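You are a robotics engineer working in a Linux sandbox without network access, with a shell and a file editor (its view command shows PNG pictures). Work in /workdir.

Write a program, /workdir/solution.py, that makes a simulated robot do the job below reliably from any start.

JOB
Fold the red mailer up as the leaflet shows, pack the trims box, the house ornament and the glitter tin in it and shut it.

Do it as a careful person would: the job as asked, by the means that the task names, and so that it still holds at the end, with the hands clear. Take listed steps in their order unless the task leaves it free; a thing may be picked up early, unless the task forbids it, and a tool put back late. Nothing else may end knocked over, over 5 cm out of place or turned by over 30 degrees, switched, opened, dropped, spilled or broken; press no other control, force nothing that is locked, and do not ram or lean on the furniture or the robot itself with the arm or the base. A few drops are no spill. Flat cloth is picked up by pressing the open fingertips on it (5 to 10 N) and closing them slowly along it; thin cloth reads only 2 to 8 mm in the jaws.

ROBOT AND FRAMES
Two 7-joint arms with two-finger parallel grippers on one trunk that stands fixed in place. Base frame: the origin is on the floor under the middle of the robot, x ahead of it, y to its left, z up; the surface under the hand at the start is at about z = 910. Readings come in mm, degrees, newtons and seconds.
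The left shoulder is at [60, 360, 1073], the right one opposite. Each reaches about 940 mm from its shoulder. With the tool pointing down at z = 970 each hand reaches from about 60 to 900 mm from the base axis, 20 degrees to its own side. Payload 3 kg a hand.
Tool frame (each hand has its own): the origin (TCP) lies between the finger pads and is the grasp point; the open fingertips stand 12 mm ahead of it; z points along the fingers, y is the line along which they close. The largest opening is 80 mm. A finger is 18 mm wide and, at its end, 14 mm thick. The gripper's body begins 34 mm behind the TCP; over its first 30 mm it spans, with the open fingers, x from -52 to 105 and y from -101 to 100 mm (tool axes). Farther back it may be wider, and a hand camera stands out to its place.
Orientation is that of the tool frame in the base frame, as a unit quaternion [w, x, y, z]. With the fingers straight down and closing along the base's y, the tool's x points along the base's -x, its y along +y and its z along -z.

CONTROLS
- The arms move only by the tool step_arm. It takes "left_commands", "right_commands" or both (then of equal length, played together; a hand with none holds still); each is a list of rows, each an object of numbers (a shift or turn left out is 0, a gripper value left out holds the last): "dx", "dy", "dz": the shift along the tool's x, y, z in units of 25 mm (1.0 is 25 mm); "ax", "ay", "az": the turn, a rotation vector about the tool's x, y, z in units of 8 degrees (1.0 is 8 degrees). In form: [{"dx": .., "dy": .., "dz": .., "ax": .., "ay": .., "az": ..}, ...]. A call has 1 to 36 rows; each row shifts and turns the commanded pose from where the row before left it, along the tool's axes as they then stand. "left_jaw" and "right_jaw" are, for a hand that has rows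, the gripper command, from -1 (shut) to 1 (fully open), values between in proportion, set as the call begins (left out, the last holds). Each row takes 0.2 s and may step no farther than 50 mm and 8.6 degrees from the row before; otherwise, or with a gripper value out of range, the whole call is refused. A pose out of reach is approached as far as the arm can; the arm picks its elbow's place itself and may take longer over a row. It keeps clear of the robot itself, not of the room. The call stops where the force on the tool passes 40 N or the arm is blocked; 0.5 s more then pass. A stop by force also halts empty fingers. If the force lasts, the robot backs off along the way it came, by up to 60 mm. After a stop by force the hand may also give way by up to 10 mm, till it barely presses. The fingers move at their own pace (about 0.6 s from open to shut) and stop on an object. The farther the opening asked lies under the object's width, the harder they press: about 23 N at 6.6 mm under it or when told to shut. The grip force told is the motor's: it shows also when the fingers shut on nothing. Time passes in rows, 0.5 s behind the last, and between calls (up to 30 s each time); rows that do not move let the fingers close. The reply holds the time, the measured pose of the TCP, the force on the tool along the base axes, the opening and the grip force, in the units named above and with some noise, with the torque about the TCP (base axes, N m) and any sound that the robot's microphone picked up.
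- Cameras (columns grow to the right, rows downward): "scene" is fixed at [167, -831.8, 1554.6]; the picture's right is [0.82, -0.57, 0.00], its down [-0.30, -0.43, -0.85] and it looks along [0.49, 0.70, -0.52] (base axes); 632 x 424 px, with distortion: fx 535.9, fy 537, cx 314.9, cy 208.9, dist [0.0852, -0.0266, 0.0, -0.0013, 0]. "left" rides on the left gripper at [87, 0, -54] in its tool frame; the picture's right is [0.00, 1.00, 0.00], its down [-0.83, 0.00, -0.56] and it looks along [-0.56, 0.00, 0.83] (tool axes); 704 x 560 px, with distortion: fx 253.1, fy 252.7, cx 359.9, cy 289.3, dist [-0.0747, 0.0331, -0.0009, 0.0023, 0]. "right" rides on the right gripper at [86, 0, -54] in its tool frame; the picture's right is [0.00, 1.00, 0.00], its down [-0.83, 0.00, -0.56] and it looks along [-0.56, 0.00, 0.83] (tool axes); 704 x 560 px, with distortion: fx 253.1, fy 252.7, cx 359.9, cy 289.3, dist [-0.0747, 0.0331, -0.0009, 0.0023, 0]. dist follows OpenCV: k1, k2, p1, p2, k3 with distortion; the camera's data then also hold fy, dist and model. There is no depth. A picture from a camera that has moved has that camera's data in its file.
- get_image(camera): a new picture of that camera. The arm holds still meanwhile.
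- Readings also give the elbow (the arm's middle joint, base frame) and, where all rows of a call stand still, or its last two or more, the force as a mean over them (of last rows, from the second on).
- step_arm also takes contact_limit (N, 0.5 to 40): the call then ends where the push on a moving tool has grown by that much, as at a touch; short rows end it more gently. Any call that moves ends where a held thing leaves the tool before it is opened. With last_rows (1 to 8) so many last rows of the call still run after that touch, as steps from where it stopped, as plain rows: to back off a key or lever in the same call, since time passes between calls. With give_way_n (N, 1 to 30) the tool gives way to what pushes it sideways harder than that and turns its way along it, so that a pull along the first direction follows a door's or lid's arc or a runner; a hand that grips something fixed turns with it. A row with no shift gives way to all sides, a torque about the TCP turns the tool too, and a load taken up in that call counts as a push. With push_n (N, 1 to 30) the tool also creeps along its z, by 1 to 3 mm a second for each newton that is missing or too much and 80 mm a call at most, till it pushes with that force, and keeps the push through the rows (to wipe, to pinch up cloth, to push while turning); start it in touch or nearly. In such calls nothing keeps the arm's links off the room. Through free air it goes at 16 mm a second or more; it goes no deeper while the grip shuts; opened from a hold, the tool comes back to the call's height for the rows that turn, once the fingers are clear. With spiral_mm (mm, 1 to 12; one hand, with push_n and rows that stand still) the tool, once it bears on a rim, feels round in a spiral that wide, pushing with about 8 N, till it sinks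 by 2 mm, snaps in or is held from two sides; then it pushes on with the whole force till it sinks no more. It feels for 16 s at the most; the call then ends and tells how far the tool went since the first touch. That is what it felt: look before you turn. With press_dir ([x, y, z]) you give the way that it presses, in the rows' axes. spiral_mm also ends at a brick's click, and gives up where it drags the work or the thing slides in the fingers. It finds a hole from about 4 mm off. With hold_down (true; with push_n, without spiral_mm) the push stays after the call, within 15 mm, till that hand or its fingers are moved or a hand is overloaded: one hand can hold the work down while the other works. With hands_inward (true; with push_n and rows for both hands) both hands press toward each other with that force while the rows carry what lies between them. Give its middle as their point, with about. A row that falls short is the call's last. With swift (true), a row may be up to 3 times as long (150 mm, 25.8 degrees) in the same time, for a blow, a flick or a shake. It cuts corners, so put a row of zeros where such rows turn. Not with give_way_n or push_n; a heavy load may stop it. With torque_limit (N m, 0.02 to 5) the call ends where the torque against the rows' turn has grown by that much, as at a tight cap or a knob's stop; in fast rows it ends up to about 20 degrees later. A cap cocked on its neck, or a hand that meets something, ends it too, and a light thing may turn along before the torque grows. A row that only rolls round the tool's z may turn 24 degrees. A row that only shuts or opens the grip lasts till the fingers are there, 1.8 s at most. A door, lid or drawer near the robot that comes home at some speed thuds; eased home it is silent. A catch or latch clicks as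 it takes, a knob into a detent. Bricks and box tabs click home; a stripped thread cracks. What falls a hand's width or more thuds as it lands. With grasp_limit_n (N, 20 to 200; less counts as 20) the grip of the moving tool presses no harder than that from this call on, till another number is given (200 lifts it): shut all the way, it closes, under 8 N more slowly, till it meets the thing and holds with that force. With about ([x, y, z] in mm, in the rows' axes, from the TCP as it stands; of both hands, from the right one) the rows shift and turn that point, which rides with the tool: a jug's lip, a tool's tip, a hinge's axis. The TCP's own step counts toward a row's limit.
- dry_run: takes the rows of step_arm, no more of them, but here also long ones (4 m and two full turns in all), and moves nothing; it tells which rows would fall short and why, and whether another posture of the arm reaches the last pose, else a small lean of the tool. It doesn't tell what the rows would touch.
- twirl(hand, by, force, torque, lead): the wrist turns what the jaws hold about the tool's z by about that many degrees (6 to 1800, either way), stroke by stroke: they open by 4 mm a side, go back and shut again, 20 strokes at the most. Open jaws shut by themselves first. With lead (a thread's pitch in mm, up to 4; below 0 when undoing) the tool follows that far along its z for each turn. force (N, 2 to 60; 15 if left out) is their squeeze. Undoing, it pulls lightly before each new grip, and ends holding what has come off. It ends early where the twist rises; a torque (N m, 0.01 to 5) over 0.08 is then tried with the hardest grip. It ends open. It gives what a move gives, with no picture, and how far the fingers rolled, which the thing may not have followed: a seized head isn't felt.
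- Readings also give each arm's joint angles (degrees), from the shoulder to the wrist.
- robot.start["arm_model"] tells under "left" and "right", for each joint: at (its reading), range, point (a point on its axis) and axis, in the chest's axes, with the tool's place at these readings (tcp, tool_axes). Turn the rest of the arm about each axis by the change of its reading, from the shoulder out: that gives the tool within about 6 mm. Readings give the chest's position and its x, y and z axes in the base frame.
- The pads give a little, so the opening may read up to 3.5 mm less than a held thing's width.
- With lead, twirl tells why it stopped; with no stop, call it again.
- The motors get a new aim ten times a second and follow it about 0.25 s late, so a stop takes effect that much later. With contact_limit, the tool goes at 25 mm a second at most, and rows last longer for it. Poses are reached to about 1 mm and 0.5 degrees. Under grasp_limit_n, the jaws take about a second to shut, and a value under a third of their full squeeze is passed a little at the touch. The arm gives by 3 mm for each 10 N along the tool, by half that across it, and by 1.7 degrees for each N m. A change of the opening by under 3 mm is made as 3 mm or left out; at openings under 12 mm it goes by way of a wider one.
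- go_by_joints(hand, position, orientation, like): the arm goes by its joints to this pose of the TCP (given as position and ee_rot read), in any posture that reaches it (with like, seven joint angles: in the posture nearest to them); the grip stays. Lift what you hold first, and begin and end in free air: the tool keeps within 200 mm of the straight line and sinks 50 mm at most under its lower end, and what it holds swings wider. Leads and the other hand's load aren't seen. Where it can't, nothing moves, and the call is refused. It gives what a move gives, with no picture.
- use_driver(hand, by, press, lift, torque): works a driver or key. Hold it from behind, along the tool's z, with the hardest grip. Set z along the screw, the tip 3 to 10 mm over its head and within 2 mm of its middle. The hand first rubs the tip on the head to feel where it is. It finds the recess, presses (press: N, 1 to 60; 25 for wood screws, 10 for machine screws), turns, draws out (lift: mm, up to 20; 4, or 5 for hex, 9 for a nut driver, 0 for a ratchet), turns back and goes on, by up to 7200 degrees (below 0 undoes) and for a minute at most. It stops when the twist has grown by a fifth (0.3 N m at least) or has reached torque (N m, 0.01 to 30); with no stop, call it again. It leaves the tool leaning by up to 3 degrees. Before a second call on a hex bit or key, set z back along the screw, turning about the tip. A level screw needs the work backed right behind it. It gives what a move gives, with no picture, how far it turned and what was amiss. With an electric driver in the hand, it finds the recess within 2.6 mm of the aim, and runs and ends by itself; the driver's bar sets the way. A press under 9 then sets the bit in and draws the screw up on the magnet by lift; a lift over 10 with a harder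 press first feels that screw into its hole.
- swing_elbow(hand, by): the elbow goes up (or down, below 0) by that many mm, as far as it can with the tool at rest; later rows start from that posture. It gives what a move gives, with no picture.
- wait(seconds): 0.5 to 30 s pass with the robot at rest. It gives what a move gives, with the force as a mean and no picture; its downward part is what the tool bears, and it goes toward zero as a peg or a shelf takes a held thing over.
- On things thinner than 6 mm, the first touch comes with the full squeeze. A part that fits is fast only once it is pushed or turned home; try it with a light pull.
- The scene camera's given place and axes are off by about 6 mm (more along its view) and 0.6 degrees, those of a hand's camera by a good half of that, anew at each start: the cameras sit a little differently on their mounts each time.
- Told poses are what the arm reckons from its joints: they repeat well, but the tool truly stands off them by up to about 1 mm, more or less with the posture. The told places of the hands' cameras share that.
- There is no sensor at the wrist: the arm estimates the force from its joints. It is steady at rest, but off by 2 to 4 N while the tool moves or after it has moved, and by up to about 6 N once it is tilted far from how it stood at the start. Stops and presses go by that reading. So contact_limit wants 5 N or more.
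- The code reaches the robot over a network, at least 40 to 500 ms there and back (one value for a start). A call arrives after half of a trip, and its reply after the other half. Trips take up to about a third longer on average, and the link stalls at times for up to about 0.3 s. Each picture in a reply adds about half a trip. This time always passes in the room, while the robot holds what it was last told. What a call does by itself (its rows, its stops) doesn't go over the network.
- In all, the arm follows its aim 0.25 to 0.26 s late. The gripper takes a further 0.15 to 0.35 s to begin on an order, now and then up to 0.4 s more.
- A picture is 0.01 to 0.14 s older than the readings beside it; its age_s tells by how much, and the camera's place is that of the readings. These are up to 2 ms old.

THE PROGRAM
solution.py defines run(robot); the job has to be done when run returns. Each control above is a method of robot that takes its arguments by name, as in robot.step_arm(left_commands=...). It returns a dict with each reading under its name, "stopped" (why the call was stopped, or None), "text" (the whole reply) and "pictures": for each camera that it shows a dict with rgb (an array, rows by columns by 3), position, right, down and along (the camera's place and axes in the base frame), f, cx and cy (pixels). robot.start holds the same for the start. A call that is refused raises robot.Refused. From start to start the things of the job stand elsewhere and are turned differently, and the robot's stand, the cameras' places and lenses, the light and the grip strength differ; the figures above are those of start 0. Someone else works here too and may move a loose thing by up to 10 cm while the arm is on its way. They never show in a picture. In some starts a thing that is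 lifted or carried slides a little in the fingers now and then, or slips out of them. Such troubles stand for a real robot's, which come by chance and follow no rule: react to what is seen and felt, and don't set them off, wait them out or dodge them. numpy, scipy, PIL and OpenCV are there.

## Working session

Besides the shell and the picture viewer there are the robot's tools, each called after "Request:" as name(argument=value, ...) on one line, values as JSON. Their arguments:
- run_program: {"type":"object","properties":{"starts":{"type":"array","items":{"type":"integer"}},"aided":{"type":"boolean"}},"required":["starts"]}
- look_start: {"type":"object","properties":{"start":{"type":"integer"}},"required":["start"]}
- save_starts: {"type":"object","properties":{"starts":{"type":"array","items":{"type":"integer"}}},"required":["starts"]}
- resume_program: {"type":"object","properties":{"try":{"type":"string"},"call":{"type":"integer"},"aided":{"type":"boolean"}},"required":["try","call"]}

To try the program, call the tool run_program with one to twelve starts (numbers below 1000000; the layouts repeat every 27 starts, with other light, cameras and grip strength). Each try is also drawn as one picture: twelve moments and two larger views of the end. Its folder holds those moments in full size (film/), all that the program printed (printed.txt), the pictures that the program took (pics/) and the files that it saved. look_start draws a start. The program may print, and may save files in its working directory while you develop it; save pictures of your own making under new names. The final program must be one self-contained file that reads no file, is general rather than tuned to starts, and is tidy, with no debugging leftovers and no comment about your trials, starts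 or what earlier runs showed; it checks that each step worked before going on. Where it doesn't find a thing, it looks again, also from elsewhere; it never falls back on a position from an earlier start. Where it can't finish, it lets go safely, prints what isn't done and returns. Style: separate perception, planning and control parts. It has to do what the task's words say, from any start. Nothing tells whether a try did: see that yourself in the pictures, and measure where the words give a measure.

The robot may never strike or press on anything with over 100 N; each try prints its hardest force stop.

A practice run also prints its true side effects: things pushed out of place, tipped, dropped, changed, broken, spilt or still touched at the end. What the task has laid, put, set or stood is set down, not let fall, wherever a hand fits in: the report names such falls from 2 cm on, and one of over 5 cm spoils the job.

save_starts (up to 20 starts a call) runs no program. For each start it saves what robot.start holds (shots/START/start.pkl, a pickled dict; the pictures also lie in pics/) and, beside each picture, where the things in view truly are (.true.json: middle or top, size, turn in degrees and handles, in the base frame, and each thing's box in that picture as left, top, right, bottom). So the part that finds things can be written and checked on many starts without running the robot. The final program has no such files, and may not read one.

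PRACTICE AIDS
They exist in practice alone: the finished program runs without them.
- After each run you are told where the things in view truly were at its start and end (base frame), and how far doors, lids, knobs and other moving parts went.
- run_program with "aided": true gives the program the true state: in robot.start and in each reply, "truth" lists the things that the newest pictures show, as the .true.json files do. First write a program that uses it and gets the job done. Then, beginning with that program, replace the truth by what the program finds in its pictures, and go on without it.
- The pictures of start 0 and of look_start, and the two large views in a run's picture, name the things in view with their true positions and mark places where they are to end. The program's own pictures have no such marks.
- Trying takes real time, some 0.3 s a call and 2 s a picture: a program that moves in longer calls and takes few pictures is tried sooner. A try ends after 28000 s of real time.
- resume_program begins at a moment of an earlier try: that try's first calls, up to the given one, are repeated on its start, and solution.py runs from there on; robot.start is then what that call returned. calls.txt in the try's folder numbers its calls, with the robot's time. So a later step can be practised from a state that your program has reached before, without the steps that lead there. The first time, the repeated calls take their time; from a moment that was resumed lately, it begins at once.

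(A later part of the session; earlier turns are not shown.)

```bash
cd /workdir && cat dev.py; sed -n 1,140p src/p1_model.py
```

```text
"""dev wrapper: logs estimates against truth, saves the job at each step"""
import sys,pickle,traceback,glob,time
sys.path.insert(0,'/workdir')
import main; from main import *
np.set_printoptions(precision=1,suppress=True,linewidth=200)
F=[]
def log(*a):
    if not F: F.append(open('log.txt','w'))
    print(*a,file=F[0],flush=True)
def where():
    f=[x for x in traceback.extract_stack() if x.filename.endswith('main.py') and x.name not in('move','go','go_both','<listcomp>','set_jaws','attempt')]
    return '>'.join(x.name for x in f[-2:])+':%d'%f[-1].lineno if f else ''
short=lambda n:''.join(w[0] for w in n.split())
class Proxy:
    def __init__(s,r,n=0): s.r=r; s.n=n; s.Refused=r.Refused; s.start=r.start; s.tr={}; s.raw=[(c,p,{k:v for k,v in r.start.items() if k!='pictures'}) for c,p in r.start.get('pictures',{}).items()]; s.last=r.start; s.all=[]; s.note(r.start)
    def note(s,x):
        for t in x.get('truth') or []:
            o=s.tr.get(t['name'])
            if o and t['name'] in (*THINGS,'red mailer') and np.linalg.norm(np.subtract(t['centre'],o['centre']))>12: log('  .#%d MOVED'%s.n,t['name'],np.round([*o['centre'],o['yaw']]).astype(int),'->',np.round([*t['centre'],t['yaw'],t.get('tilt',0)]).astype(int),'since',o['n'])
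            s.tr[t['name']]={**t,'n':s.n}; s.all.append(t)
    def inside(s,x):
        T={t['name']:t for t in x.get('truth') or []}; m=T.get('red mailer'); L=s.__dict__.setdefault('ins',{})
        if not m: return
        if m.get('tilt',0)>2 and L: log('  .#%d mailer tilt'%s.n,m['tilt'])
        if m.get('tilt',0)>2: return
        for name in THINGS:
            if name in T:
                P=inverse(flat_pose(*m['centre'],m['yaw']))@flat_pose(*T[name]['centre'],T[name]['yaw']); q=np.array([P[0,3],P[1,3],wrap(yaw_of(P),180)*(name!='glitter tin')])
                if abs(P[0,3])>90 or abs(P[1,3])>50 or P[2,3]>15: continue
                if name not in L or np.abs(q-L[name]).max()>2: log('  #%d INBOX'%s.n,name,q); L[name]=q
    def dry_run(s,**k):
        x=s.r.dry_run(**k); s.n+=1
        if not x['text'].startswith('every row'): log('  #%d DRY'%s.n,where(),x['text'][:230].replace('\n',' '))
        return x
    def get_image(s,**k):
        x=s.r.get_image(**k); s.n+=1; s.note(x)
        s.vlog(k['camera'],x)
        if s.raw is not None: s.raw.append((k['camera'],x['pictures'][k['camera']],{a:b for a,b in s.last.items() if a!='pictures'}))
        return x
    def vlog(s,c,x):
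        with open('views.pkl','ab') as f: pickle.dump((s.n,c,{a:b for a,b in x['pictures'][c].items() if a!='rgb'},{a:b for a,b in s.last.items() if a not in('pictures','text','truth')},dict(s.job.world.state),dict(s.job.world.things),x.get('truth')),f)
    def step_arm(s,**k):
        x=s.last=s.r.step_arm(**k); s.n+=1; s.note(x); s.inside(x); H=[h for h in SIDES if h+'_commands' in k]
        ang=' '.join(short(t['name'][11:])+'=%d'%t['now'] for t in x.get('truth') or [] if 'now' in t and 'mailer' in t['name'] and abs(t['now'])>1.5 and abs(t['now']-89.5)>2)
        for t in x.get('truth') or []:
            for h in H:
                if t['name'] in THINGS and 40<x[h+'_gripper_width']<56:
                    P=make_pose(x[h+'_position'],Rotation.from_quat(np.roll(x[h+'_ee_rot'],-1)).as_matrix()); q=apply(inverse(P),t['centre'])
                    if np.linalg.norm(q)<50: ang+=' HELD%s tilt %d'%(q,t.get('tilt',0))
        heard=[l for l in x['text'].splitlines() if l.startswith('heard')]
        log('  .#%d t=%.0f'%(s.n,x['t']),where(),*['%s p%s F%s w%.1f g%.0f'%(h[0],np.round(x[h+'_position']).astype(int),np.round(x[h+'_force']).astype(int),x[h+'_gripper_width'],x[h+'_finger_force']) for h in H],ang,'|',*[str(np.round(x[h+'_joint angles']).astype(int)) for h in H])
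        if x['stopped'] or heard: log('  #%d'%s.n,where(),(x['stopped'] or '')[:110],*heard)
        return x
    def __getattr__(s,name):
        def f(**k): x=s.last=getattr(s.r,name)(**k); s.n+=1; s.note(x); log('  #%d'%s.n,name,where(),x['stopped'] or '',*[str(np.round(x[h+'_joint angles']).astype(int)) for h in SIDES]); return x
        return f
def start(robot,first=0,last=99,src=None,patch=None,at=None,call=None):
    job=Job(robot); n=0
    if src:
        d=pickle.load(open('/workdir/runs/%s/job%d.pkl'%(src,first if at is None else at),'rb')); n=d.pop('n'); job.__dict__.update(d); job.arms.reading=robot.start; job.world.__dict__.setdefault('rests',{})
        if call: n=call; job.arms.aim={h:job.arms.pose(h) for h in SIDES}
    p=job.arms.robot=Proxy(robot,n); p.job=job; p.raw=None if src else p.raw; W=World
    def report(self,tag,st=None,share=0):
        st=st or self.state; m=p.tr.get('red mailer'); o=[]
        for name in CREASES:
            t=p.tr.get('red mailer '+{'front':'front wall','back':'back wall','tuck':'tuck flap'}.get(name,name.replace('outer','outer wall').replace('inner','inner wall').replace('top','wall top').replace('wing','lid wing')))
            if t and p.n-t['n']<4 and (abs(t['now']-st[name])>2.5 or abs(t['now'])>15 and abs(t['now']-90)>1.5): o.append('%s=%d%+.0f'%(short(name),t['now'],st[name]-t['now']))
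            elif not t and abs(st[name])>15: o.append('%s~%d'%(short(name),st[name]))
        log(' #%d'%p.n,tag,'%.2f'%share,np.round([st['x'],st['y'],st['yaw']]).astype(int),'err',np.array([st['x']-m['centre'][0],st['y']-m['centre'][1],wrap(st['yaw']-m['yaw'])]) if m else '',*o)
    def hook(cls,name,after):
        g=getattr(cls,name)
        def f(self,*a,**k): r=g(self,*a,**k); after(self,r,*a); return r
        setattr(cls,name,f)
    def thing(self,r,views,name):
        t=p.tr.get(name); P=self.things[name]
        log(' #%d'%p.n,name,r,np.round([*P[:2,3],yaw_of(P)]).astype(int),'err',(np.r_[P[:3,3]+[0,0,9]-t['centre'],wrap(yaw_of(P)-t['yaw'],180)],t['tilt']) if t else '', apply(inverse(self.mailer),t['centre']) if t else '')
    hook(W,'track',lambda self,r,*a:report(self,where().split(':')[0],*r)); hook(W,'calibrate',lambda self,r,*a:report(self,'calibrate')); hook(W,'track_thing',thing)
    hook(World,'locate',lambda self,r,*a:'check_place' in where() and log(' #%d check'%p.n,where(),'%.2f'%r[1],np.array([r[0][k]-self.state[k] for k in('x','y','yaw')])))
    def fallen(self,r,views,name,*a):
        t=p.tr.get(name); P=self.things[name]; log(' #%d fallen'%p.n,name,r,'%.2f'%SF[0],'h%d'%self.standing_height(name),np.round([*P[:2,3],yaw_of(P)]).astype(int),'true',np.round([*t['centre'],t['yaw'],t['tilt']]).astype(int))
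    SF=[0]; sf=main.search_fallen
    def sf2(*a): r=sf(*a); SF[0]=r[0]; return r
    main.search_fallen=sf2; hook(W,'find_fallen',fallen)
    gb=Arms.go_back
    def go_back(self): log('== TROUBLE #%d'%p.n,sys.exc_info()[1]); gb(self)
    Arms.go_back=go_back
    if patch: patch(job)
    for i,(name,step) in enumerate(job.steps()):
        if i<first: continue
        job.arms.robot=None; pickle.dump({**{k:v for k,v in job.__dict__.items() if not callable(v)},'n':p.n},open('job%d.pkl'%i,'wb')); job.arms.robot=p
        if i>=last: break
        log('== %d %s call %d t=%.0f'%(i,name,p.n,job.arms.reading['t']))
        try: ok=job.attempt(name,step)
        except Exception: log(traceback.format_exc()); raise
        if i==0 and p.raw: pickle.dump((p.raw,p.all),open('survey.pkl','wb')); p.raw=None
        if not ok: log('== FAILED',name); return job
    log('== END call %d t=%.0f'%(p.n,job.arms.reading['t']))
    return job
"""Fold a roll-end mailer, pack three things in it and shut it, with two arms.

Lengths are in mm, angles in degrees, poses are 4 x 4 matrices. The mailer's frame has its origin
under the middle of the base panel, with u (x) to the right, v (y) toward the lid and z up.
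The parts of this file: models, perception, planning, control and the job's steps.
"""
import itertools
import re
from contextlib import suppress
from functools import partial

import cv2
import numpy as np
from scipy import ndimage
from scipy.spatial.transform import Rotation

SIDES = {"right": 1, "left": -1}


class Trouble(Exception):
    """A step did not go as planned."""


# =================================================================================================
# Models: poses, the mailer, the things and the hand
# =================================================================================================

def sin(angle):
    return np.sin(np.radians(angle))


def cos(angle):
    return np.cos(np.radians(angle))


def bearing(x, y):
    return np.degrees(np.arctan2(y, x))


def wrap(angle, period=360):
    return (angle + period / 2) % period - period / 2


def shift(x=0.0, y=0.0, z=0.0):
    pose = np.eye(4)
    pose[:3, 3] = x, y, z
    return pose


def turn(axis, angle, about=(0, 0, 0)):
    """A turn about the line along "x", "y" or "z" through the given point."""
    i, j = {"x": (1, 2), "y": (2, 0), "z": (0, 1)}[axis]
    pose = np.eye(4)
    pose[i, i] = pose[j, j] = cos(angle)
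    pose[j, i], pose[i, j] = sin(angle), -sin(angle)
    pose[:3, 3] = about - pose[:3, :3] @ about
    return pose


def make_pose(position, axes):
    pose = shift(*position)
    pose[:3, :3] = axes[:3, :3]
    return pose


def inverse(pose):
    return make_pose(-pose[:3, :3].T @ pose[:3, 3], pose[:3, :3].T)


def apply(pose, points):
    return np.asarray(points, float) @ pose[:3, :3].T + pose[:3, 3]


def flat_pose(x, y, z, yaw):
    return shift(x, y, z) @ turn("z", yaw)


def yaw_of(pose):
    return bearing(pose[0, 0], pose[1, 0])


def mirrored(pose, side):
    """A tool pose written for the mailer's right side (1), on the given side."""
    return np.diag([side, 1.0, 1, 1]) @ pose @ np.diag([1.0, side, 1, 1])


def downward(azimuth, pitch=0.0, roll=0.0):
    """The hand pointing down, its camera toward the azimuth. Pitch leans its top toward the
    camera, roll leans it toward the tool's y."""
    return turn("z", azimuth) @ np.diag([1.0, -1, -1, 1]) @ turn("y", -pitch) @ turn("x", roll)


def pointing(z, x):
    """The hand with its fingers along z and its camera toward x."""
    return make_pose((0, 0, 0), np.column_stack([x, np.cross(z, x), z]))


def placed(point, axes, tool_point=(0, 0, 0)):
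    """The tool pose with these axes that has its tool_point at the point."""
    return make_pose(point - axes[:3, :3] @ tool_point, axes)


def backed(pose, distance):
    return pose @ shift(z=-distance)


def raised(pose, height):
    return shift(z=height) @ pose


CARD = 3.0                                       # thickness; the creases lie in its middle
FRONT_V, BACK_V, LID_V, TUCK_V = -54.1, 54.1, 122.1, 226.0
EAR_U, WING_U, OUTER_U, TOP_U, INNER_U, END_U = 94.9, 86.7, 98.3, 166.2, 173.1, 238.5
FRONT_HEIGHT = 67.3


def blank_panels():
    """name: (parent, the crease's axis, its place, its sense, outline) of the flat blank."""
    def strip(u, v0, v1):
        return [(-u, v0), (u, v0), (u, v1), (-u, v1)]

    panels = {
        "base": (None, "x", 0, 0, strip(OUTER_U, FRONT_V, BACK_V)),
        "front": ("base", "x", FRONT_V, -1, strip(EAR_U, FRONT_V - FRONT_HEIGHT, FRONT_V)),
        "back": ("base", "x", BACK_V, 1, strip(EAR_U, BACK_V, LID_V)),
        "lid": ("back", "x", LID_V, 1, strip(WING_U, LID_V, TUCK_V)),
        "tuck": ("lid", "x", TUCK_V, 1, [(-82, TUCK_V), (82, TUCK_V), (82, 270), (76, 281),
                                         (65, 286.6), (-65, 286.6), (-76, 281), (-82, 270)]),
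    }
    ear = [(EAR_U, 57), (144.3, 57), (144.3, 103.7), (118, 118.2), (EAR_U, 119.3)]
    flaps = {
        "front ear": ("front", EAR_U, [(u, -v) for u, v in ear]),
        "back ear": ("back", EAR_U, ear),
        "wing": ("lid", WING_U, [(WING_U, 123), (105, 127.6), (123, 140), (136, 153.5), (145.3, 168.5),
                                 (145.3, 198), (WING_U, 219.3)]),
        "outer": ("base", OUTER_U, [(OUTER_U, -55.4), (TOP_U, -55.4), (TOP_U, 55.4),
                                    (OUTER_U, 55.4)]),
        "top": ("outer", TOP_U, [(TOP_U, -51.4), (INNER_U, -51.4), (INNER_U, 51.4), (TOP_U, 51.4)]),
        "inner": ("top", INNER_U, [(INNER_U, -51.4), (END_U, -47.9), (END_U, 47.9), (INNER_U, 51.4)]),
    }
```

```bash
cd /workdir && for d in runs/109_start3* runs/109_start4[14] runs/119_start55 runs/120_start50; do echo $d; awk '/^== 13/{f=1} f' $d/log.txt | grep -v "^ #.*check" | grep -E "shut_lid:[0-9]+ r|look|TROUBLE|heard" | grep -v retire | cut -d'|' -f1 | cut -c1-150 | tail -5; done
```

```text
runs/109_start31
  .#613 t=1027 shut_lid:2244 r p[ 537  101 1018] F[-2 -1  4] w36.2 g2 tf=114 llw=91 l=60 rlw=93 
  .#615 t=1035 shut_lid:2244 r p[517 101 988] F[ 1 -1  3] w35.8 g1 llw=91 rlw=92 
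  .#616 t=1036 shut_lid:2244 r p[517 101 988] F[ 1 -1  3] w35.8 g1 llw=91 rlw=92 
  .#618 t=1039 shut_lid:2245 r p[ 518  101 1077] F[ 0 -2 -1] w35.6 g0 llw=91 rlw=92 
 #627 shut_lid>look 0.79 [569  98 -91] err [-0.2  0.8  0.3] rw=92+0 lw=91+1
runs/109_start32
  .#652 t=930 shut_lid:2244 r p[ 531  100 1018] F[-3  1  5] w36.0 g2 lwt=92 tf=112 l=61 
  .#654 t=938 shut_lid:2244 r p[512  99 987] F[-1  1  3] w35.4 g0 lwt=92 
  .#655 t=939 shut_lid:2244 r p[512  98 987] F[-1  1  3] w35.4 g0 lwt=92 
  .#657 t=942 shut_lid:2245 r p[ 512   98 1077] F[-1  2  0] w35.4 g0 lwt=92 
 #666 shut_lid>look 0.84 [563 100 -89] err [-0.2 -1.4 -0.2] rt=88+1 li=87+2
runs/109_start33
  .#686 t=1052 shut_lid:2244 r p[ 527  102 1018] F[-4 -1  2] w36.3 g1 llw=92 tf=107 l=65 rwt=85 
  .#688 t=1060 shut_lid:2244 r p[508 100 987] F[ 0 -1  1] w35.9 g1 llw=92 
  .#689 t=1061 shut_lid:2244 r p[508 100 987] F[ 0 -1  1] w35.9 g0 llw=92 
  .#691 t=1064 shut_lid:2245 r p[ 508  100 1078] F[ 0 -1 -2] w35.5 g0 llw=92 rwt=85 
 #700 shut_lid>look 0.83 [560 101 -89] err [-1.  -0.9  0.3] rt=85+4 ri=94-5 lw=92+1
runs/109_start35
  .#708 t=1187 shut_lid:2244 r p[ 541   99 1018] F[ 2 -2 -1] w35.7 g0 lwt=92 llw=92 
  .#710 t=1195 shut_lid:2244 r p[520  99 989] F[-1 -2  3] w35.5 g0 lwt=92 llw=92 
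  .#711 t=1196 shut_lid:2244 r p[520  99 989] F[ 0 -2  3] w35.5 g0 lwt=92 llw=92 
  .#713 t=1199 shut_lid:2245 r p[ 520   98 1077] F[ 1 -1 -1] w35.7 g0 lwt=92 llw=92 
 #723 shut_lid>look 0.80 [572 100 -89] err [-0.5  0.2 -0.2] t=88-5 rt=88+1 lw=92-0 li=87+2
runs/109_start36
  .#645 t=948 shut_lid:2244 r p[ 535  102 1019] F[-3 -2  6] w37.0 g3 tf=114 l=60 
  .#647 t=950 shut_lid:2244 r p[ 529  101 1016] F[ 2 -1  1] w36.0 g1 tf=105 l=66 
  .#649 t=957 shut_lid:2244 r p[515 102 988] F[1 0 4] w36.0 g1  
  .#651 t=960 shut_lid:2245 r p[ 515  101 1077] F[ 0  0 -1] w35.6 g0  
 #660 shut_lid>look 0.86 [567  99 -90] err [1.8 0.4 0.5] rt=88+1
runs/109_start38
 #765 begin>look 0.75 [624  89 -73] err [1.3 0.2 0.2] l=5-3 t=74+61 rw=77+1 rt=93-4 ri=85+4
== TROUBLE #772 stopped in row 5 (right hand): the force on the tool passed its limit at 56 N (the readings are from after the stop)
 #782 begin>look 0.78 [660 102 -64] err [ 1.7  0.2 -0.5] l=5-3 t=75+3 rw=77+1 rt=93-4 ri=85+4
 #789 begin>look 0.77 [660 102 -64] err [ 1.8 -0.  -0.5] l=5-3 t=75+60 rw=77+1 rt=93-4 ri=85+4
== TROUBLE #796 stopped in row 5 (right hand): the force on the tool passed its limit at 60 N (the readings are from after the stop)
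runs/109_start39
  .#655 t=993 shut_lid:2244 r p[ 530  102 1018] F[-5  1  3] w36.0 g1 llw=91 tf=112 l=66 
  .#657 t=1001 shut_lid:2244 r p[512 100 987] F[-1  2  1] w35.5 g0 llw=91 
  .#658 t=1002 shut_lid:2244 r p[512 100 987] F[-1  2  1] w35.5 g0 llw=91 
  .#660 t=1005 shut_lid:2245 r p[ 511  100 1078] F[0 0 0] w35.5 g0 llw=91 
 #669 shut_lid>look 0.89 [562 101 -90] err [ 1.  -0.1  0.4] rt=88+1 lw=91-0 li=87+2
runs/109_start41
  .#667 t=1104 shut_lid:2244 r p[ 536   81 1019] F[-2  1  4] w36.0 g1 tf=110 llw=92 l=62 rlw=92 
  .#669 t=1112 shut_lid:2244 r p[517  80 989] F[1 1 3] w36.0 g0 llw=92 rlw=92 
  .#670 t=1113 shut_lid:2244 r p[517  80 989] F[1 1 3] w36.0 g0 llw=92 rlw=92 
  .#672 t=1116 shut_lid:2245 r p[ 518   80 1077] F[0 0 0] w35.8 g0 llw=92 rlw=92 
 #681 shut_lid>look 0.79 [568  80 -90] err [-0.2  0.6  0.1] t=89-6 rw=92+0 lw=92-0
runs/109_start44
  .#669 t=1082 shut_lid:2244 r p[ 484   99 1019] F[-3  0  2] w36.3 g3 tf=112 llw=92 l=60 rlw=92 
  .#671 t=1084 shut_lid:2244 r p[ 478   99 1016] F[1 0 1] w36.0 g1 llw=92 tf=105 l=67 rlw=92 
  .#673 t=1092 shut_lid:2244 r p[465  98 988] F[-1 -1  0] w35.6 g0 llw=92 rlw=92 
  .#675 t=1094 shut_lid:2245 r p[ 465   98 1077] F[0 1 0] w35.6 g0 llw=92 
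 #685 shut_lid>look 0.85 [516  98 -91] err [ 0.2  0.2 -0.7] rw=92-0 lw=92-0
runs/119_start55
  .#670 t=1156 shut_lid:2382 r p[ 534   45 1018] F[-3  1  3] w36.0 g1 llw=95 tf=107 l=67 rlw=92 
  .#672 t=1164 shut_lid:2382 r p[517  42 987] F[0 1 3] w35.7 g0 llw=94 rlw=92 
  .#673 t=1166 shut_lid:2382 r p[517  42 987] F[0 1 3] w35.7 g0 llw=94 rlw=92 
  .#675 t=1168 shut_lid:2383 r p[ 516   41 1076] F[ 0  2 -1] w35.7 g0 llw=94 rlw=92 
 #684 shut_lid>look 0.87 [567  49 -82] err [ 0.5 -0.1  0.1] t=88-5 rw=92-0 lw=94+0
runs/120_start50
  .#714 t=1124 shut_lid:2382 r p[ 527  102 1019] F[-1 -2  3] w36.5 g2 tf=111 l=60 
  .#716 t=1132 shut_lid:2382 r p[ 509  101 1004] F[-1 -7 30] w36.3 g2 tf=99 l=78 
  .#717 t=1133 shut_lid:2382 r p[ 509  101 1004] F[-1 -6 30] w36.5 g2 tf=98 l=78 
  .#719 t=1136 shut_lid:2383 r p[ 508  101 1078] F[-1 -1  0] w35.7 g0 l=78 tf=99 
 #728 shut_lid>look 0.81 [560 100 -90] err [-0.2 -1.   0. ] t=99-16
```

```bash
cd /workdir && cat src/p2_see.py
```

```text
# =================================================================================================
# Perception
# =================================================================================================

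MOUNT_KEYS = {camera: [f"{camera} mount {i}" for i in range(6)] for camera in (*SIDES, "scene")}


def sample(image, pixels):
    """The image's values at (..., 2) pixel places; 0 outside of it."""
    flat = np.clip(pixels, -9, 9999).reshape(-1, pixels.shape[-2], 2).astype(np.float32)
    values = cv2.remap(image, flat, None, cv2.INTER_LINEAR, borderValue=0)
    return values.reshape(pixels.shape[:-1] + image.shape[2:])


class View:
    """A picture without its distortion, with what in it is red and what the robot hides."""

    def __init__(self, camera, picture, hands):
        """hands: name: (pose, opening, elbow) at the time of the picture."""
        self.camera = camera
        self.focal = np.array([picture["f"], picture.get("fy", picture["f"])])
        self.centre = np.array([picture["cx"], picture["cy"]])
        axes = np.column_stack([picture[key] for key in ("right", "down", "along")])
        self.told = make_pose(picture["position"], Rotation.from_matrix(axes).as_matrix())
        lens = np.diag([*self.focal, 1.0])
        lens[:2, 2] = self.centre
        distortion = np.array(picture.get("dist", np.zeros(5)), float)
        rgb = np.asarray(picture["rgb"], np.float32)
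        self.rgb = cv2.GaussianBlur(cv2.undistort(rgb, lens, distortion), (0, 0), 0.6)
        covered = cv2.undistort(np.ones(rgb.shape[:2], np.float32), lens, distortion) > 0.99
        shown = (covered & ~self._robot_mask(hands)).astype(np.uint8)
        self.shown = cv2.erode(shown, np.ones((7, 7)), borderValue=0).astype(np.float32)
        r, g, b = cv2.split(self.rgb)
        self.red_level = np.maximum(np.minimum(r - g, r - 2 * g + b), 0)
        self.red = np.clip((self.red_level / (r + 12) - 0.12) / 0.3, 0, 1)

    def pose(self, state):
        """The camera's pose, corrected by the mount errors that the state holds."""
        error = [state.get(key, 0.0) for key in MOUNT_KEYS[self.camera]]
        return self.told @ make_pose(error[:3], Rotation.from_rotvec(error[3:], True).as_matrix())

    def project(self, points, state):
        """Pixels of base frame points; those behind the camera land far outside."""
        local = apply(inverse(self.pose(state)), points)
        pixels = local[..., :2] / np.maximum(local[..., 2:], 1) * self.focal + self.centre
        return np.where(local[..., 2:] > 5, np.clip(pixels, -9000, 9000), -9000)

    def rays(self, pixels, state):
        local = np.concatenate([(pixels - self.centre) / self.focal, np.ones_like(pixels[:, :1])], 1)
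        return local @ self.pose(state)[:3, :3].T

    def _robot_mask(self, hands):
        mask = np.zeros(self.rgb.shape[:2], np.uint8)
        cube = np.array(corners((-55, 55), (-55, 55), (-55, 55)))
        for name, (pose, opening, elbow) in hands.items():
            parts = [apply(pose, part) for part in hand_parts(opening)]
            if name == self.camera:
                parts = parts[:1] + parts[6:]
            else:
                parts.append(np.vstack([apply(pose, (0, 0, -WRIST)) + cube, elbow + cube]))
            for part in parts:
                pixels = self.project(wire_points(part, 9), {})
                pixels = pixels[pixels[:, 0] > -9000]
                if len(pixels) > 2:
                    cv2.fillConvexPoly(mask, cv2.convexHull(pixels.astype(np.int32)), 1)
        margin = 5 if self.camera == "scene" else 17
        return cv2.dilate(mask, np.ones((margin, margin))) > 0


class Rims:
    """Points along the rims of all panels, and the panels' outlines as half planes."""

    def __init__(self, spacing=5.0):
        points, normals, panel, self.planes = [], [], [], []
        for index, (*_, outline) in enumerate(PANELS.values()):
            outline = np.array(outline, float)
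            planes = []
            for a, b in zip(outline, np.roll(outline, -1, 0)):
                length = np.linalg.norm(b - a)
                normal = np.array([b[1] - a[1], a[0] - b[0]]) / length
                normal *= np.sign(normal @ (a - outline.mean(0)))
                planes.append([*normal, -normal @ a])
                count = max(1, int(length / spacing))
                points += [a + (b - a) * (k + 0.5) / count for k in range(count)]
                normals += [normal] * count
                panel += [index] * count
            self.planes.append(np.array(planes))
        self.points, self.normals, self.panel = np.array(points), np.array(normals), np.array(panel)
        self.cut = np.array([not self._is_crease(p) for p in self.points])

    def _is_crease(self, point):
        return sum((planes[:, :2] @ point + planes[:, 2]).max() < 0.1 for planes in self.planes) > 1

    def depths(self, poses, eye, rays):
        """For each ray from the eye, how many ray lengths away it meets the nearest panel."""
        nearest = np.full(len(rays), np.inf)
        for pose, planes in zip(poses, self.planes):
            start, along = apply(inverse(pose), eye), rays @ pose[:3, :3]
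            depth = (CARD * (start[2] > CARD / 2) - start[2]) / (along[:, 2] + 1e-9)
            spot = start[:2] + depth[:, None] * along[:, :2]
            hit = (depth > 0) & ((spot @ planes[:, :2].T + planes[:, 2]).max(1) < 0)
            nearest = np.where(hit, np.minimum(nearest, depth), nearest)
        return nearest

    def contour(self, view, state):
        """The rim points at which red should end in this view: their panels, their places on
        these, their pixels and the outward directions there."""
        poses, eye = panel_poses(state), view.pose(state)[:3, 3]
        eyes = np.array([apply(inverse(pose), eye) for pose in poses])[self.panel]
        face = CARD * (eyes[:, 2] > CARD / 2)
        local = np.column_stack([self.points, face])

        def pixels_at(offset):
            return view.project(on_panels(poses, self.panel, local + offset), state)

        pixels = pixels_at(0)
        zero = np.zeros(len(local))
        along = pixels_at(np.column_stack([-self.normals[:, 1], self.normals[:, 0], zero])) - pixels
        out = along[:, ::-1] * (1, -1) / (np.linalg.norm(along, axis=1, keepdims=True) + 1e-9)
        out *= np.sign(((pixels_at(np.column_stack([self.normals, zero])) - pixels) * out).sum(1))[:, None]
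        cut_width = ((pixels_at(np.column_stack([zero, zero, CARD - 2 * face])) - pixels) * out).sum(1)
        rays = on_panels(poses, self.panel, local) - eye
        in_front = self.depths(poses, eye, rays) > 1 - 1.5 / np.linalg.norm(rays, axis=1)
        outside, inside = (np.isfinite(self.depths(poses, eye, view.rays(pixels + d * out, state)))
                           for d in (3, -3))
        standing = np.abs(poses[self.panel, 2, 2]) < 0.9
        use = in_front & inside & (~outside | (self.cut & standing & (cut_width > 1.5)))
        use &= sample(view.shown, pixels) > 0.99
        return self.panel[use], local[use], pixels[use], out[use]


def on_panels(poses, panel, local):
    return np.einsum("nij,nj->ni", poses[panel, :3, :3], local) + poses[panel, :3, 3]


RIMS = Rims()


def find_edges(level, soft, pixels, out, reach):
    """Searches along the outward lines for the places where a colour ends. soft says how surely a
    pixel has that colour, level how much of it. Gives the offsets in pixels, NaN where none."""
    steps = np.arange(-reach - 3, reach + 3.01, 0.5)
    line = pixels[:, None] + steps[None, :, None] * out[:, None]
    drop = -ndimage.gaussian_filter1d(sample(soft, line), 2.0, axis=1, order=1, mode="nearest")
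    best = np.argmax(drop * np.exp(-(steps / reach) ** 2 / 2) * (np.abs(steps) <= reach), axis=1)
    slope = np.maximum(-np.gradient(sample(level, line), axis=1), 0) ** 2
    slope *= np.abs(steps - steps[best][:, None]) <= 2.5
    offsets = slope @ steps / (slope.sum(1) + 1e-9)
    return np.where(drop[np.arange(len(best)), best] > 0.05, offsets, np.nan)


def solve(misses, state, prior, spread, scale, nudge=0.05):
    """A few robust Gauss-Newton steps on the keys of spread, which pulls them toward the prior."""
    state, keys = dict(state), list(spread)
    pull = np.array([1 / spread[key] ** 2 for key in keys])
    miss = misses(state)
    slopes = np.column_stack([(misses({**state, key: state[key] + nudge}) - miss) / nudge for key in keys])
    away = np.array([state[key] - prior[key] for key in keys])
    step = np.zeros(len(keys))
    for _ in range(6):
        weights = 0.3 / (1 + ((miss + slopes @ step) / scale) ** 2) ** 2 / scale ** 2
        normal = (slopes.T * weights) @ slopes + np.diag(pull)
        step = -np.linalg.solve(normal, (slopes.T * weights) @ miss + pull * away)
    state.update({key: state[key] + change for key, change in zip(keys, step)})
    return state, miss + slopes @ step


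def fit_mailer(views, prior, spread, reaches=(14, 9, 6, 4, 3, 3)):
    """Fits the mailer's rims to the red in the views. Gives the state and the share of the rims
    that was found where the state has them."""
    state, share = dict(prior), 0.0
    for reach in reaches:
        found, expected = [], 0
        for view in views:
            panel, local, pixels, out = RIMS.contour(view, state)
            expected += len(panel)
            if len(panel):
                offsets = find_edges(view.red_level, view.red, pixels, out, reach)
                edges = pixels + np.nan_to_num(offsets)[:, None] * out
                ok = np.isfinite(offsets) & (sample(view.shown, edges) > 0.99)
                found.append((view, panel[ok], local[ok], edges[ok], out[ok]))
        if sum(len(item[1]) for item in found) < 20:
            return state, 0.0

        def misses(guess):
            poses = panel_poses(guess)
            return np.concatenate([((view.project(on_panels(poses, panel, local), guess) - edges) * out).sum(1)
                                   for view, panel, local, edges, out in found])

        state, miss = solve(misses, state, prior, spread, max(reach / 2.5, 1.0))
        share = np.count_nonzero(np.abs(miss) < 1.5) / expected
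    return state, share


def rim_support(views, state):
    """For each panel, how many of its rim points should show in the views, and how many do."""
    support = np.zeros((2, len(PANELS)))
    for view in views:
        panel, _, pixels, out = RIMS.contour(view, state)
        if len(panel):
            hits = np.nan_to_num(np.exp(-find_edges(view.red_level, view.red, pixels, out, 3) ** 2 / 6))
            support += np.bincount(panel, minlength=len(PANELS)), np.bincount(panel, hits, len(PANELS))
    return support


class Overlap:
    """Scores states by how much red their panels cover, less what they cover that isn't red."""

    SHRINK = 3

    def __init__(self, views):
        self.views = views
        self.gains = [((2 * view.red - 1) * view.shown)[::self.SHRINK, ::self.SHRINK] for view in views]
        self.outlines = [np.array([(u, v, CARD / 2) for u, v in panel[-1]]) for panel in PANELS.values()]
        self.breaks = np.cumsum([len(outline) for outline in self.outlines])[:-1]

    def __call__(self, state):
        points = np.vstack([apply(*pair) for pair in zip(panel_poses(state), self.outlines)])
        score = 0.0
        for view, gain in zip(self.views, self.gains):
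            mask = np.zeros(gain.shape, np.uint8)
            for outline in np.split(view.project(points, state), self.breaks):
                if outline.min() > -9000:
                    cv2.fillConvexPoly(mask, np.int32(outline * 8 / self.SHRINK), 1, shift=3)
            score += gain[mask > 0].sum()
        return score

    def scan(self, state, **choices):
        """The best of all combinations of the choices, the first of them where several are equal."""
        options = ({**state, **dict(zip(choices, values))} for values in itertools.product(*choices.values()))
        return max(options, key=self)


class Grid:
    """Cells on a level plane: rows go along the base's x, columns along its y."""

    def __init__(self, x_range, y_range, cell):
        self.cell, self.corner = cell, np.array([x_range[0], y_range[0]], float)
        self.x, self.y = np.meshgrid(np.arange(*x_range, cell), np.arange(*y_range, cell), indexing="ij")

    def index(self, points):
        return (np.asarray(points)[..., :2] - self.corner) / self.cell

    def place(self, index):
        return self.corner + np.asarray(index) * self.cell

    def points(self, z):
        return np.stack([self.x, self.y, np.full(self.x.shape, z)], -1)

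    def pixels(self, view, z, state):
        return view.project(self.points(z), state)

    def cover(self, outlines):
        """The cells under convex outlines."""
        mask = np.zeros(self.x.shape, np.uint8)
        for outline in outlines:
            cv2.fillConvexPoly(mask, np.int32(self.index(outline)[:, ::-1] * 8), 1, shift=3)
        return mask > 0


def blank_outlines(pose):
    return [apply(pose, [(u, v, 0) for u, v in panel[-1]]) for panel in PANELS.values()]


def search_blank(views, state):
    """Looks for the flat blank anywhere in reach. Gives the state and the share of it seen red."""
    grid = Grid((0, 1400), (-800, 900), 6.0)
    red, shown = np.zeros((2, *grid.x.shape), np.float32)
    for view in views:
        pixels = grid.pixels(view, state["z"] + CARD, state)
        red += sample(view.red * view.shown, pixels)
        shown += sample(view.shown, pixels)
    evidence = ((2 * red - shown) / np.maximum(shown, 1)).astype(np.float32)
    patch = Grid((-306, 307), (-306, 307), grid.cell)
    best = (-np.inf, state)
    for yaw in range(-180, 180, 4):
        shape = patch.cover(blank_outlines(turn("z", yaw))).astype(np.float32)
        scores = cv2.matchTemplate(evidence, shape, cv2.TM_CCORR) / shape.sum()
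        x, y = grid.place(np.unravel_index(scores.argmax(), scores.shape)) - patch.corner
        best = max(best, (scores.max(), {**state, "x": x, "y": y, "yaw": yaw}), key=lambda b: b[0])
    return best[1], best[0]
```

```bash
cd /workdir && sed -n 1,150p src/p3_things.py; sed -n 140,223p src/p1_model.py
```

```text
def top_colours(name, x, y):
    """How a thing that lies on the dark counter looks from above, at these places on it."""
    white = (225, 225, 225)
    if name == "trims box":
        layers = [(True, (55, 105, 65)), ((y > -10) & (np.abs(x) < (32 - y) * 0.345), white),
                  ((np.abs(x) < 19) & (np.abs(y + 24.5) < 4), (105, 145, 115))]
    elif name == "house ornament":
        column, row = np.abs(np.abs(x) - 13.7) < 7, np.abs(wrap(y - 3, 28.3)) < 7
        layers = [(True, (70, 70, 75)), (column | row, (125, 125, 125)), (column & row, white),
                  ((np.abs(x) < 5.5) & (y < -12), (150, 55, 60)),
                  ((np.abs(x) < 5.5) & (np.abs(y - 8) < 5.5), (215, 185, 100))]
    else:
        radius, angle = np.hypot(x, y), np.abs(wrap(bearing(x, y), 60))
        out, aside = radius * cos(angle), radius * sin(angle)
        twigs = (aside < 4) & ((np.abs(out - aside - 9) < 1) | (np.abs(out - aside - 13) < 0.7))
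        layers = [(True, (55, 85, 160)), ((radius < 18) & ((aside < 0.9) | twigs), white)]
    colours = np.full((*x.shape, 3), 50, np.float32)
    for where, colour in layers:
        colours[where & (depth_in(THINGS[name], x, y) > 0)] = colour
    return colours


def depth_in(outline, x, y):
    """How far places lie inside a convex, counter-clockwise outline."""
    outline = np.array(outline, float)
    sides = np.roll(outline, -1, 0) - outline
    sides /= np.linalg.norm(sides, axis=1, keepdims=True)
    return np.min([dx * (y - b) - dy * (x - a) for (a, b), (dx, dy) in zip(outline, sides)], 0)


def features(rgb):
    """Brightness and, weighted more, two colour differences."""
    return (rgb @ np.array([[0.33, 1.5, -0.5], [0.33, -1.5, -0.5], [0.33, 0, 1]])).astype(np.float32)


def detail(view, points, state):
    """How many pixels of the view a square mm of a level face at the points fills."""
    to_eye = view.pose(state)[:3, 3] - points
    return view.focal.prod() * np.maximum(to_eye[..., 2], 0) / np.linalg.norm(to_eye, axis=-1) ** 3


def search_things(views, state, names, grid, z):
    """Looks for the things' tops at that height. Gives the likeliest poses of each thing's foot."""
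    points, blend, weights = grid.points(z), 0, 1e-9
    for view in views:
        pixels = view.project(points, state)
        weight = (sample(view.shown, pixels) * detail(view, points, state) ** 2)[..., None]
        blend, weights = blend + weight * sample(view.rgb, pixels), weights + weight
    seen = cv2.GaussianBlur(features(blend / weights), (0, 0), 2 / grid.cell)
    patch = Grid((-16 * grid.cell, 17 * grid.cell), (-16 * grid.cell, 17 * grid.cell), grid.cell)
    found = {}
    for name in names:
        yaws, scores = np.arange(0, 60 if name == "glitter tin" else 360, 12), []
        for yaw in yaws:
            x, y, _ = np.moveaxis(apply(turn("z", -yaw), patch.points(0)), -1, 0)
            pattern = cv2.GaussianBlur(features(top_colours(name, x, y)), (0, 0), 2 / grid.cell)
            mask = np.float32(depth_in(THINGS[name], x, y) > -7)
            pattern = (pattern - pattern[mask > 0].mean(0)) * mask[..., None]
            sums, squares = (cv2.filter2D(image, -1, mask) for image in (seen, seen ** 2))
            spread = np.sqrt(np.maximum(squares - sums ** 2 / mask.sum(), 0).sum(-1) + 100 * mask.sum())
            match = sum(cv2.filter2D(seen[..., k], -1, pattern[..., k]) for k in range(3))
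            scores.append(match / spread / np.linalg.norm(pattern))
        best = np.max(scores, 0)
        peaks = np.argwhere(best == ndimage.maximum_filter(best, int(30 / grid.cell)))
        peaks = peaks[np.argsort(-best[tuple(peaks.T)])[:3]]
        found[name] = [flat_pose(*grid.place(peak), z - THING_HEIGHT,
                                 yaws[np.argmax([score[tuple(peak)] for score in scores])]) for peak in peaks]
    return found


def fit_thing(views, state, name, pose, spread=(10, 10, 0, 0, 0, 15)):
    """Fits a thing's pose to the views, as freely as the spread (three shifts, three turns) says.
    Gives the pose and how well its top matches, from 0 to 1."""
    grid = Grid((-42, 42.1), (-42, 42.1), 0.5)
    inside = depth_in(THINGS[name], grid.x, grid.y)[::3, ::3] > 2
    points = grid.points(THING_HEIGHT)[::3, ::3][inside]
    pattern = cv2.GaussianBlur(features(top_colours(name, grid.x, grid.y)), (0, 0), 2.4)[::3, ::3][inside]

    def standard(values, use):
        """Without the even slope that glare adds, and of unit spread."""
        ramps = points[use] / 20
        values = values - ramps @ np.linalg.lstsq(ramps, values, rcond=None)[0]
        return values.ravel() / np.sqrt((values ** 2).sum(1).mean() + 25)

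    def moved(change):
        values = [change.get(k, 0.0) for k in range(6)]
        return pose @ make_pose(values[:3], Rotation.from_rotvec(values[3:], True).as_matrix())

    def pairs(change):
        for view, use in usable:
            pixels = view.project(apply(moved(change), points[use]), state)
            yield standard(features(sample(view.rgb, pixels)), use), standard(pattern[use], use)

    def misses(change):
        return np.concatenate([seen - wanted for seen, wanted in pairs(change)])

    usable = [(view, sample(view.shown, view.project(apply(pose, points), state)) > 0.99) for view in views]
    usable = [(view, use) for view, use in usable if use.mean() > 0.5]
    sharpness = [detail(view, pose[:3, 3], state) * use.mean() ** 4 for view, use in usable]
    usable = [pair for pair, sharp in zip(usable, sharpness) if sharp > max(sharpness) / 3]
    if not usable:
        return pose, 0.0
    spread = {k: value for k, value in enumerate(spread) if value}
    change = prior = dict.fromkeys(spread, 0.0)
    for _ in range(9):
        change, _ = solve(misses, change, prior, spread, 1.5, nudge=0.4)
    return moved(change), max(np.corrcoef(*pair)[0, 1] for pair in pairs(change))


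def body_points(name):
    return np.array([(x, y, z) for x, y in THINGS[name] for z in (0, THING_HEIGHT)], float)


def rests(name):
    """The poses in which a fallen thing can lie over the origin: face down, or on an edge along x."""
    outline = np.array(THINGS[name], float)
    yield turn("y", 180, (0, 0, THING_HEIGHT / 2))
    for a, b in list(zip(outline, np.roll(outline, -1, 0)))[:1 if name == "glitter tin" else 3]:
        pose = turn("x", 90) @ turn("z", -bearing(*(b - a)))
        points = apply(pose, body_points(name))
        yield shift(*-(points.min(0) + points.max(0) * (1, 1, 0)) / (2, 2, 1)) @ pose


def colour_mask(view, name):
    """The pixels that may show a thing from any side: those of its own colour, and white ones."""
    r, g, b = cv2.split(view.rgb)
    white = (view.rgb.min(-1) > 1.7 * np.median(view.rgb.min(-1)[view.red < 0.5])) & (view.red < 0.5)
    tint = {"trims box": (g - np.maximum(r, b)) / (g + 12), "glitter tin": (b - np.maximum(r, g)) / (b + 12)}
    own = tint[name] > 0.16 if name in tint else white
    return [cv2.morphologyEx(np.uint8(mask * view.shown), cv2.MORPH_CLOSE, np.ones((5, 5)))
            for mask in (own, own | white)]


def search_fallen(views, state, name, ways):
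    """Looks for a thing by its colour and its silhouettes alone, as it rests in one of these ways. Gives
    how well they match, from 0 to 1, the level pose under it and how it rests on that."""
    z = state["z"]
    masks, body = [colour_mask(view, name) for view in views], body_points(name)

    def match(place, rest):
        scores = []
        for view, (own, mask) in zip(views, masks):
            pixels = view.project(apply(flat_pose(*place[:2], z, place[2]) @ rest, body), state)
            if sample(view.shown, pixels).mean() > 0.8:
                corner = np.maximum(pixels.min(0).astype(int) - 8, 0)
                window = tuple(map(slice, corner[::-1], pixels.max(0).astype(int)[::-1] + 9))
                inside = cv2.fillConvexPoly(np.zeros_like(mask[window]),
                                            cv2.convexHull(np.int32((pixels - corner) * 8)), 1, shift=3)
    }
    for (side, sign), (name, (parent, u, outline)) in itertools.product(SIDES.items(), flaps.items()):
        parent = f"{side} {parent}" if parent in flaps else parent
        panels[f"{side} {name}"] = (parent, "y", sign * u, -sign, [(sign * a, b) for a, b in outline])
    return panels


PANELS = blank_panels()
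CREASES = list(PANELS)[1:]


def hangs_on(panel, crease):
    return panel is not None and (panel == crease or hangs_on(PANELS[panel][0], crease))


BEYOND = {crease: np.array([hangs_on(panel, crease) for panel in PANELS]) for crease in CREASES}


def rolled_side(side):
    """The angles of that side's creases once its wall is rolled in."""
    return {f"{side} {name}": 89.5 for name in ("outer", "top", "inner", "front ear", "back ear")}


def crease_turn(name, angle):
    """How a panel moves against its parent when its crease is folded by the angle."""
    _, axis, place, sense, _ = PANELS[name]
    about = (0, place, CARD / 2) if axis == "x" else (place, 0, CARD / 2)
    return turn(axis, sense * angle, about)


def mailer_pose(state):
    return flat_pose(state["x"], state["y"], state["z"], state["yaw"])


def panel_poses(state):
    """The poses of all panels, from a state that holds x, y, z, yaw and the creases' angles."""
    poses = {"base": mailer_pose(state)}
    for name in CREASES:
        poses[name] = poses[PANELS[name][0]] @ crease_turn(name, state[name])
    return np.array(list(poses.values()))


THING_HEIGHT = 18.0
THINGS = {                                       # outlines seen from above; the width is along x
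    "trims box": [(-25, -40), (25, -40), (25, 40), (-25, 40)],
    "house ornament": [(-25, -37.5), (25, -37.5), (25, 12.5), (0, 37.5), (-25, 12.5)],
    "glitter tin": [(26 * cos(a), 26 * sin(a)) for a in range(0, 360, 20)],
}

TIP = 12.0                                       # the fingertips stand this far ahead of the TCP
FINGER = 14.0                                    # a fingertip's thickness
HALF_FINGER = 9.0                                # half of its width
OPEN = 80.0
WRIST = 220.0                                    # the wrist lies this far behind the TCP


def corners(xs, ys, zs):
    return list(itertools.product(xs, ys, zs))


def hand_parts(opening):
    """The gripper as convex parts, each given by its corners in the tool frame."""
    parts = [
        corners((-19, 19), (-101, 101), (-34,)) + corners((-26, 26), (-98, 98), (-100,)),
        corners((-34, 34), (-90, 90), (-105, -150)),
        corners((-52, -26), (-17, 17), (-45, -82)),
        [(x, y, z) for x, z in ((78, -61), (96, -48), (110, -69), (91, -83)) for y in (-14, 14)],
        [(x, y, z) for x, z in ((26, -90), (26, -102), (82, -66), (86, -78)) for y in (-6, 6)],
        [(45 * cos(a), 45 * sin(a), z) for a in range(0, 360, 45) for z in (-105, -WRIST - 50)],
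    ]
    for s in (1, -1):
        pad, back = s * opening / 2, s * (opening / 2 + FINGER)
        waist = corners((-HALF_FINGER, HALF_FINGER), (pad, back), (-8,))
        parts.append(waist + corners((-HALF_FINGER, HALF_FINGER), (pad, back), (TIP,)))
        parts.append(waist + corners((-10.5, 10.5), (pad + 2 * s, back + 12 * s), (-34,)))
    return [np.array(part, float) for part in parts]


def wire_points(part, count):
    """Points on the lines between all the corners of a convex part."""
    first, second = np.triu_indices(len(part), 1)
    share = np.linspace(0, 1, count)[:, None, None]
    return (part[first] * share + part[second] * (1 - share)).reshape(-1, 3)
```

```bash
cd /workdir && cat vw.py t24.py | head -50; cat ed.py; cat wrapper_solution.py; ls runs/119_start50 runs/120_start50; grep -n "^== " runs/119_start50/log.txt | tail -8;  grep -n "^== " runs/120_start50/log.txt
```

```text
"""vw.views(run) -> {call: (View, state, things, truth)} from a dev run"""
import pickle,glob,numpy as np
from PIL import Image
from main import *
def records(run):
    f=open(f'/workdir/runs/{run}/views.pkl','rb'); R=[]
    while True:
        try: R.append(pickle.load(f))
        except EOFError: break
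    P=sorted(p for p in glob.glob(f'/workdir/runs/{run}/pics/*.png'))[-len(R):]
    return {r[0]:(r,p) for r,p in zip(R,P)}
def view(rec):
    (n,c,pic,rd,st,th,tr),p=rec
    class Rb: start=rd
    return Arms(Rb).view(c,{**pic,'rgb':np.array(Image.open(p).convert('RGB'))}),st,th,tr
import sys,rm,time,glob,re,pickle
from main import *
def views_of(run):
    raw,_=pickle.load(open(f'runs/{run}/survey.pkl','rb')); V=[]
    for c,p,rd in raw:
        class Rb: start=rd
        V.append(Arms(Rb).view(c,p))
    return V
if __name__=='__main__':
  ims=[]
  for run in sys.argv[1:]:
    j=rm.load(run,1); V=views_of(run); st=j.world.state
    r2=j.room.lowered(slope_heights(V[-2:],st,(j.room.edge[0]+250,-250)))
    b=bare_counter(V[-1],st); pic=cv2.resize(np.uint8(V[-1].rgb*(1-.6*b[1][...,None])+b[1][...,None]*(0,120,0)),(442,352))
    ims.append(np.hstack([rm.draw(r,j.world.things,j.world.state)[100:,300:] for r in (j.room,r2)]+[pic]))
  cv2.imwrite('view/a.png',np.vstack(ims)[...,::-1])
def sub(f,*pairs):
    f='/workdir/src/'+f if not f.startswith('/') else f
    s=open(f).read()
    for a,b in pairs:
        assert s.count(a)>=1,(f,a); s=s.replace(a,b)
    open(f,'w').write(s)
import sys; sys.path.insert(0,'/workdir')
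import dev
def run(robot): dev.start(robot)
runs/119_start50:
calls.txt
film
film.png
job0.pkl
job1.pkl
job10.pkl
job11.pkl
job12.pkl
job13.pkl
job2.pkl
job3.pkl
job4.pkl
job5.pkl
job6.pkl
job7.pkl
job8.pkl
job9.pkl
log.txt
pics
printed.txt
solution.py
survey.pkl
views.pkl

runs/120_start50:
calls.txt
film
film.png
job13.pkl
log.txt
pics
printed.txt
solution.py
views.pkl
278:== 7 roll the left wall in call 383 t=589
329:== 8 pack the trims box call 451 t=701
354:== 9 pack the house ornament call 482 t=747
377:== 10 pack the glitter tin call 512 t=791
400:== 11 fold the lid's wings call 542 t=842
445:== 12 fold the tuck flap call 611 t=949
468:== 13 shut the lid call 643 t=1004
487:== END call 672 t=1061
2:== 13 shut the lid call 699 t=1094
21:== END call 728 t=1153
```

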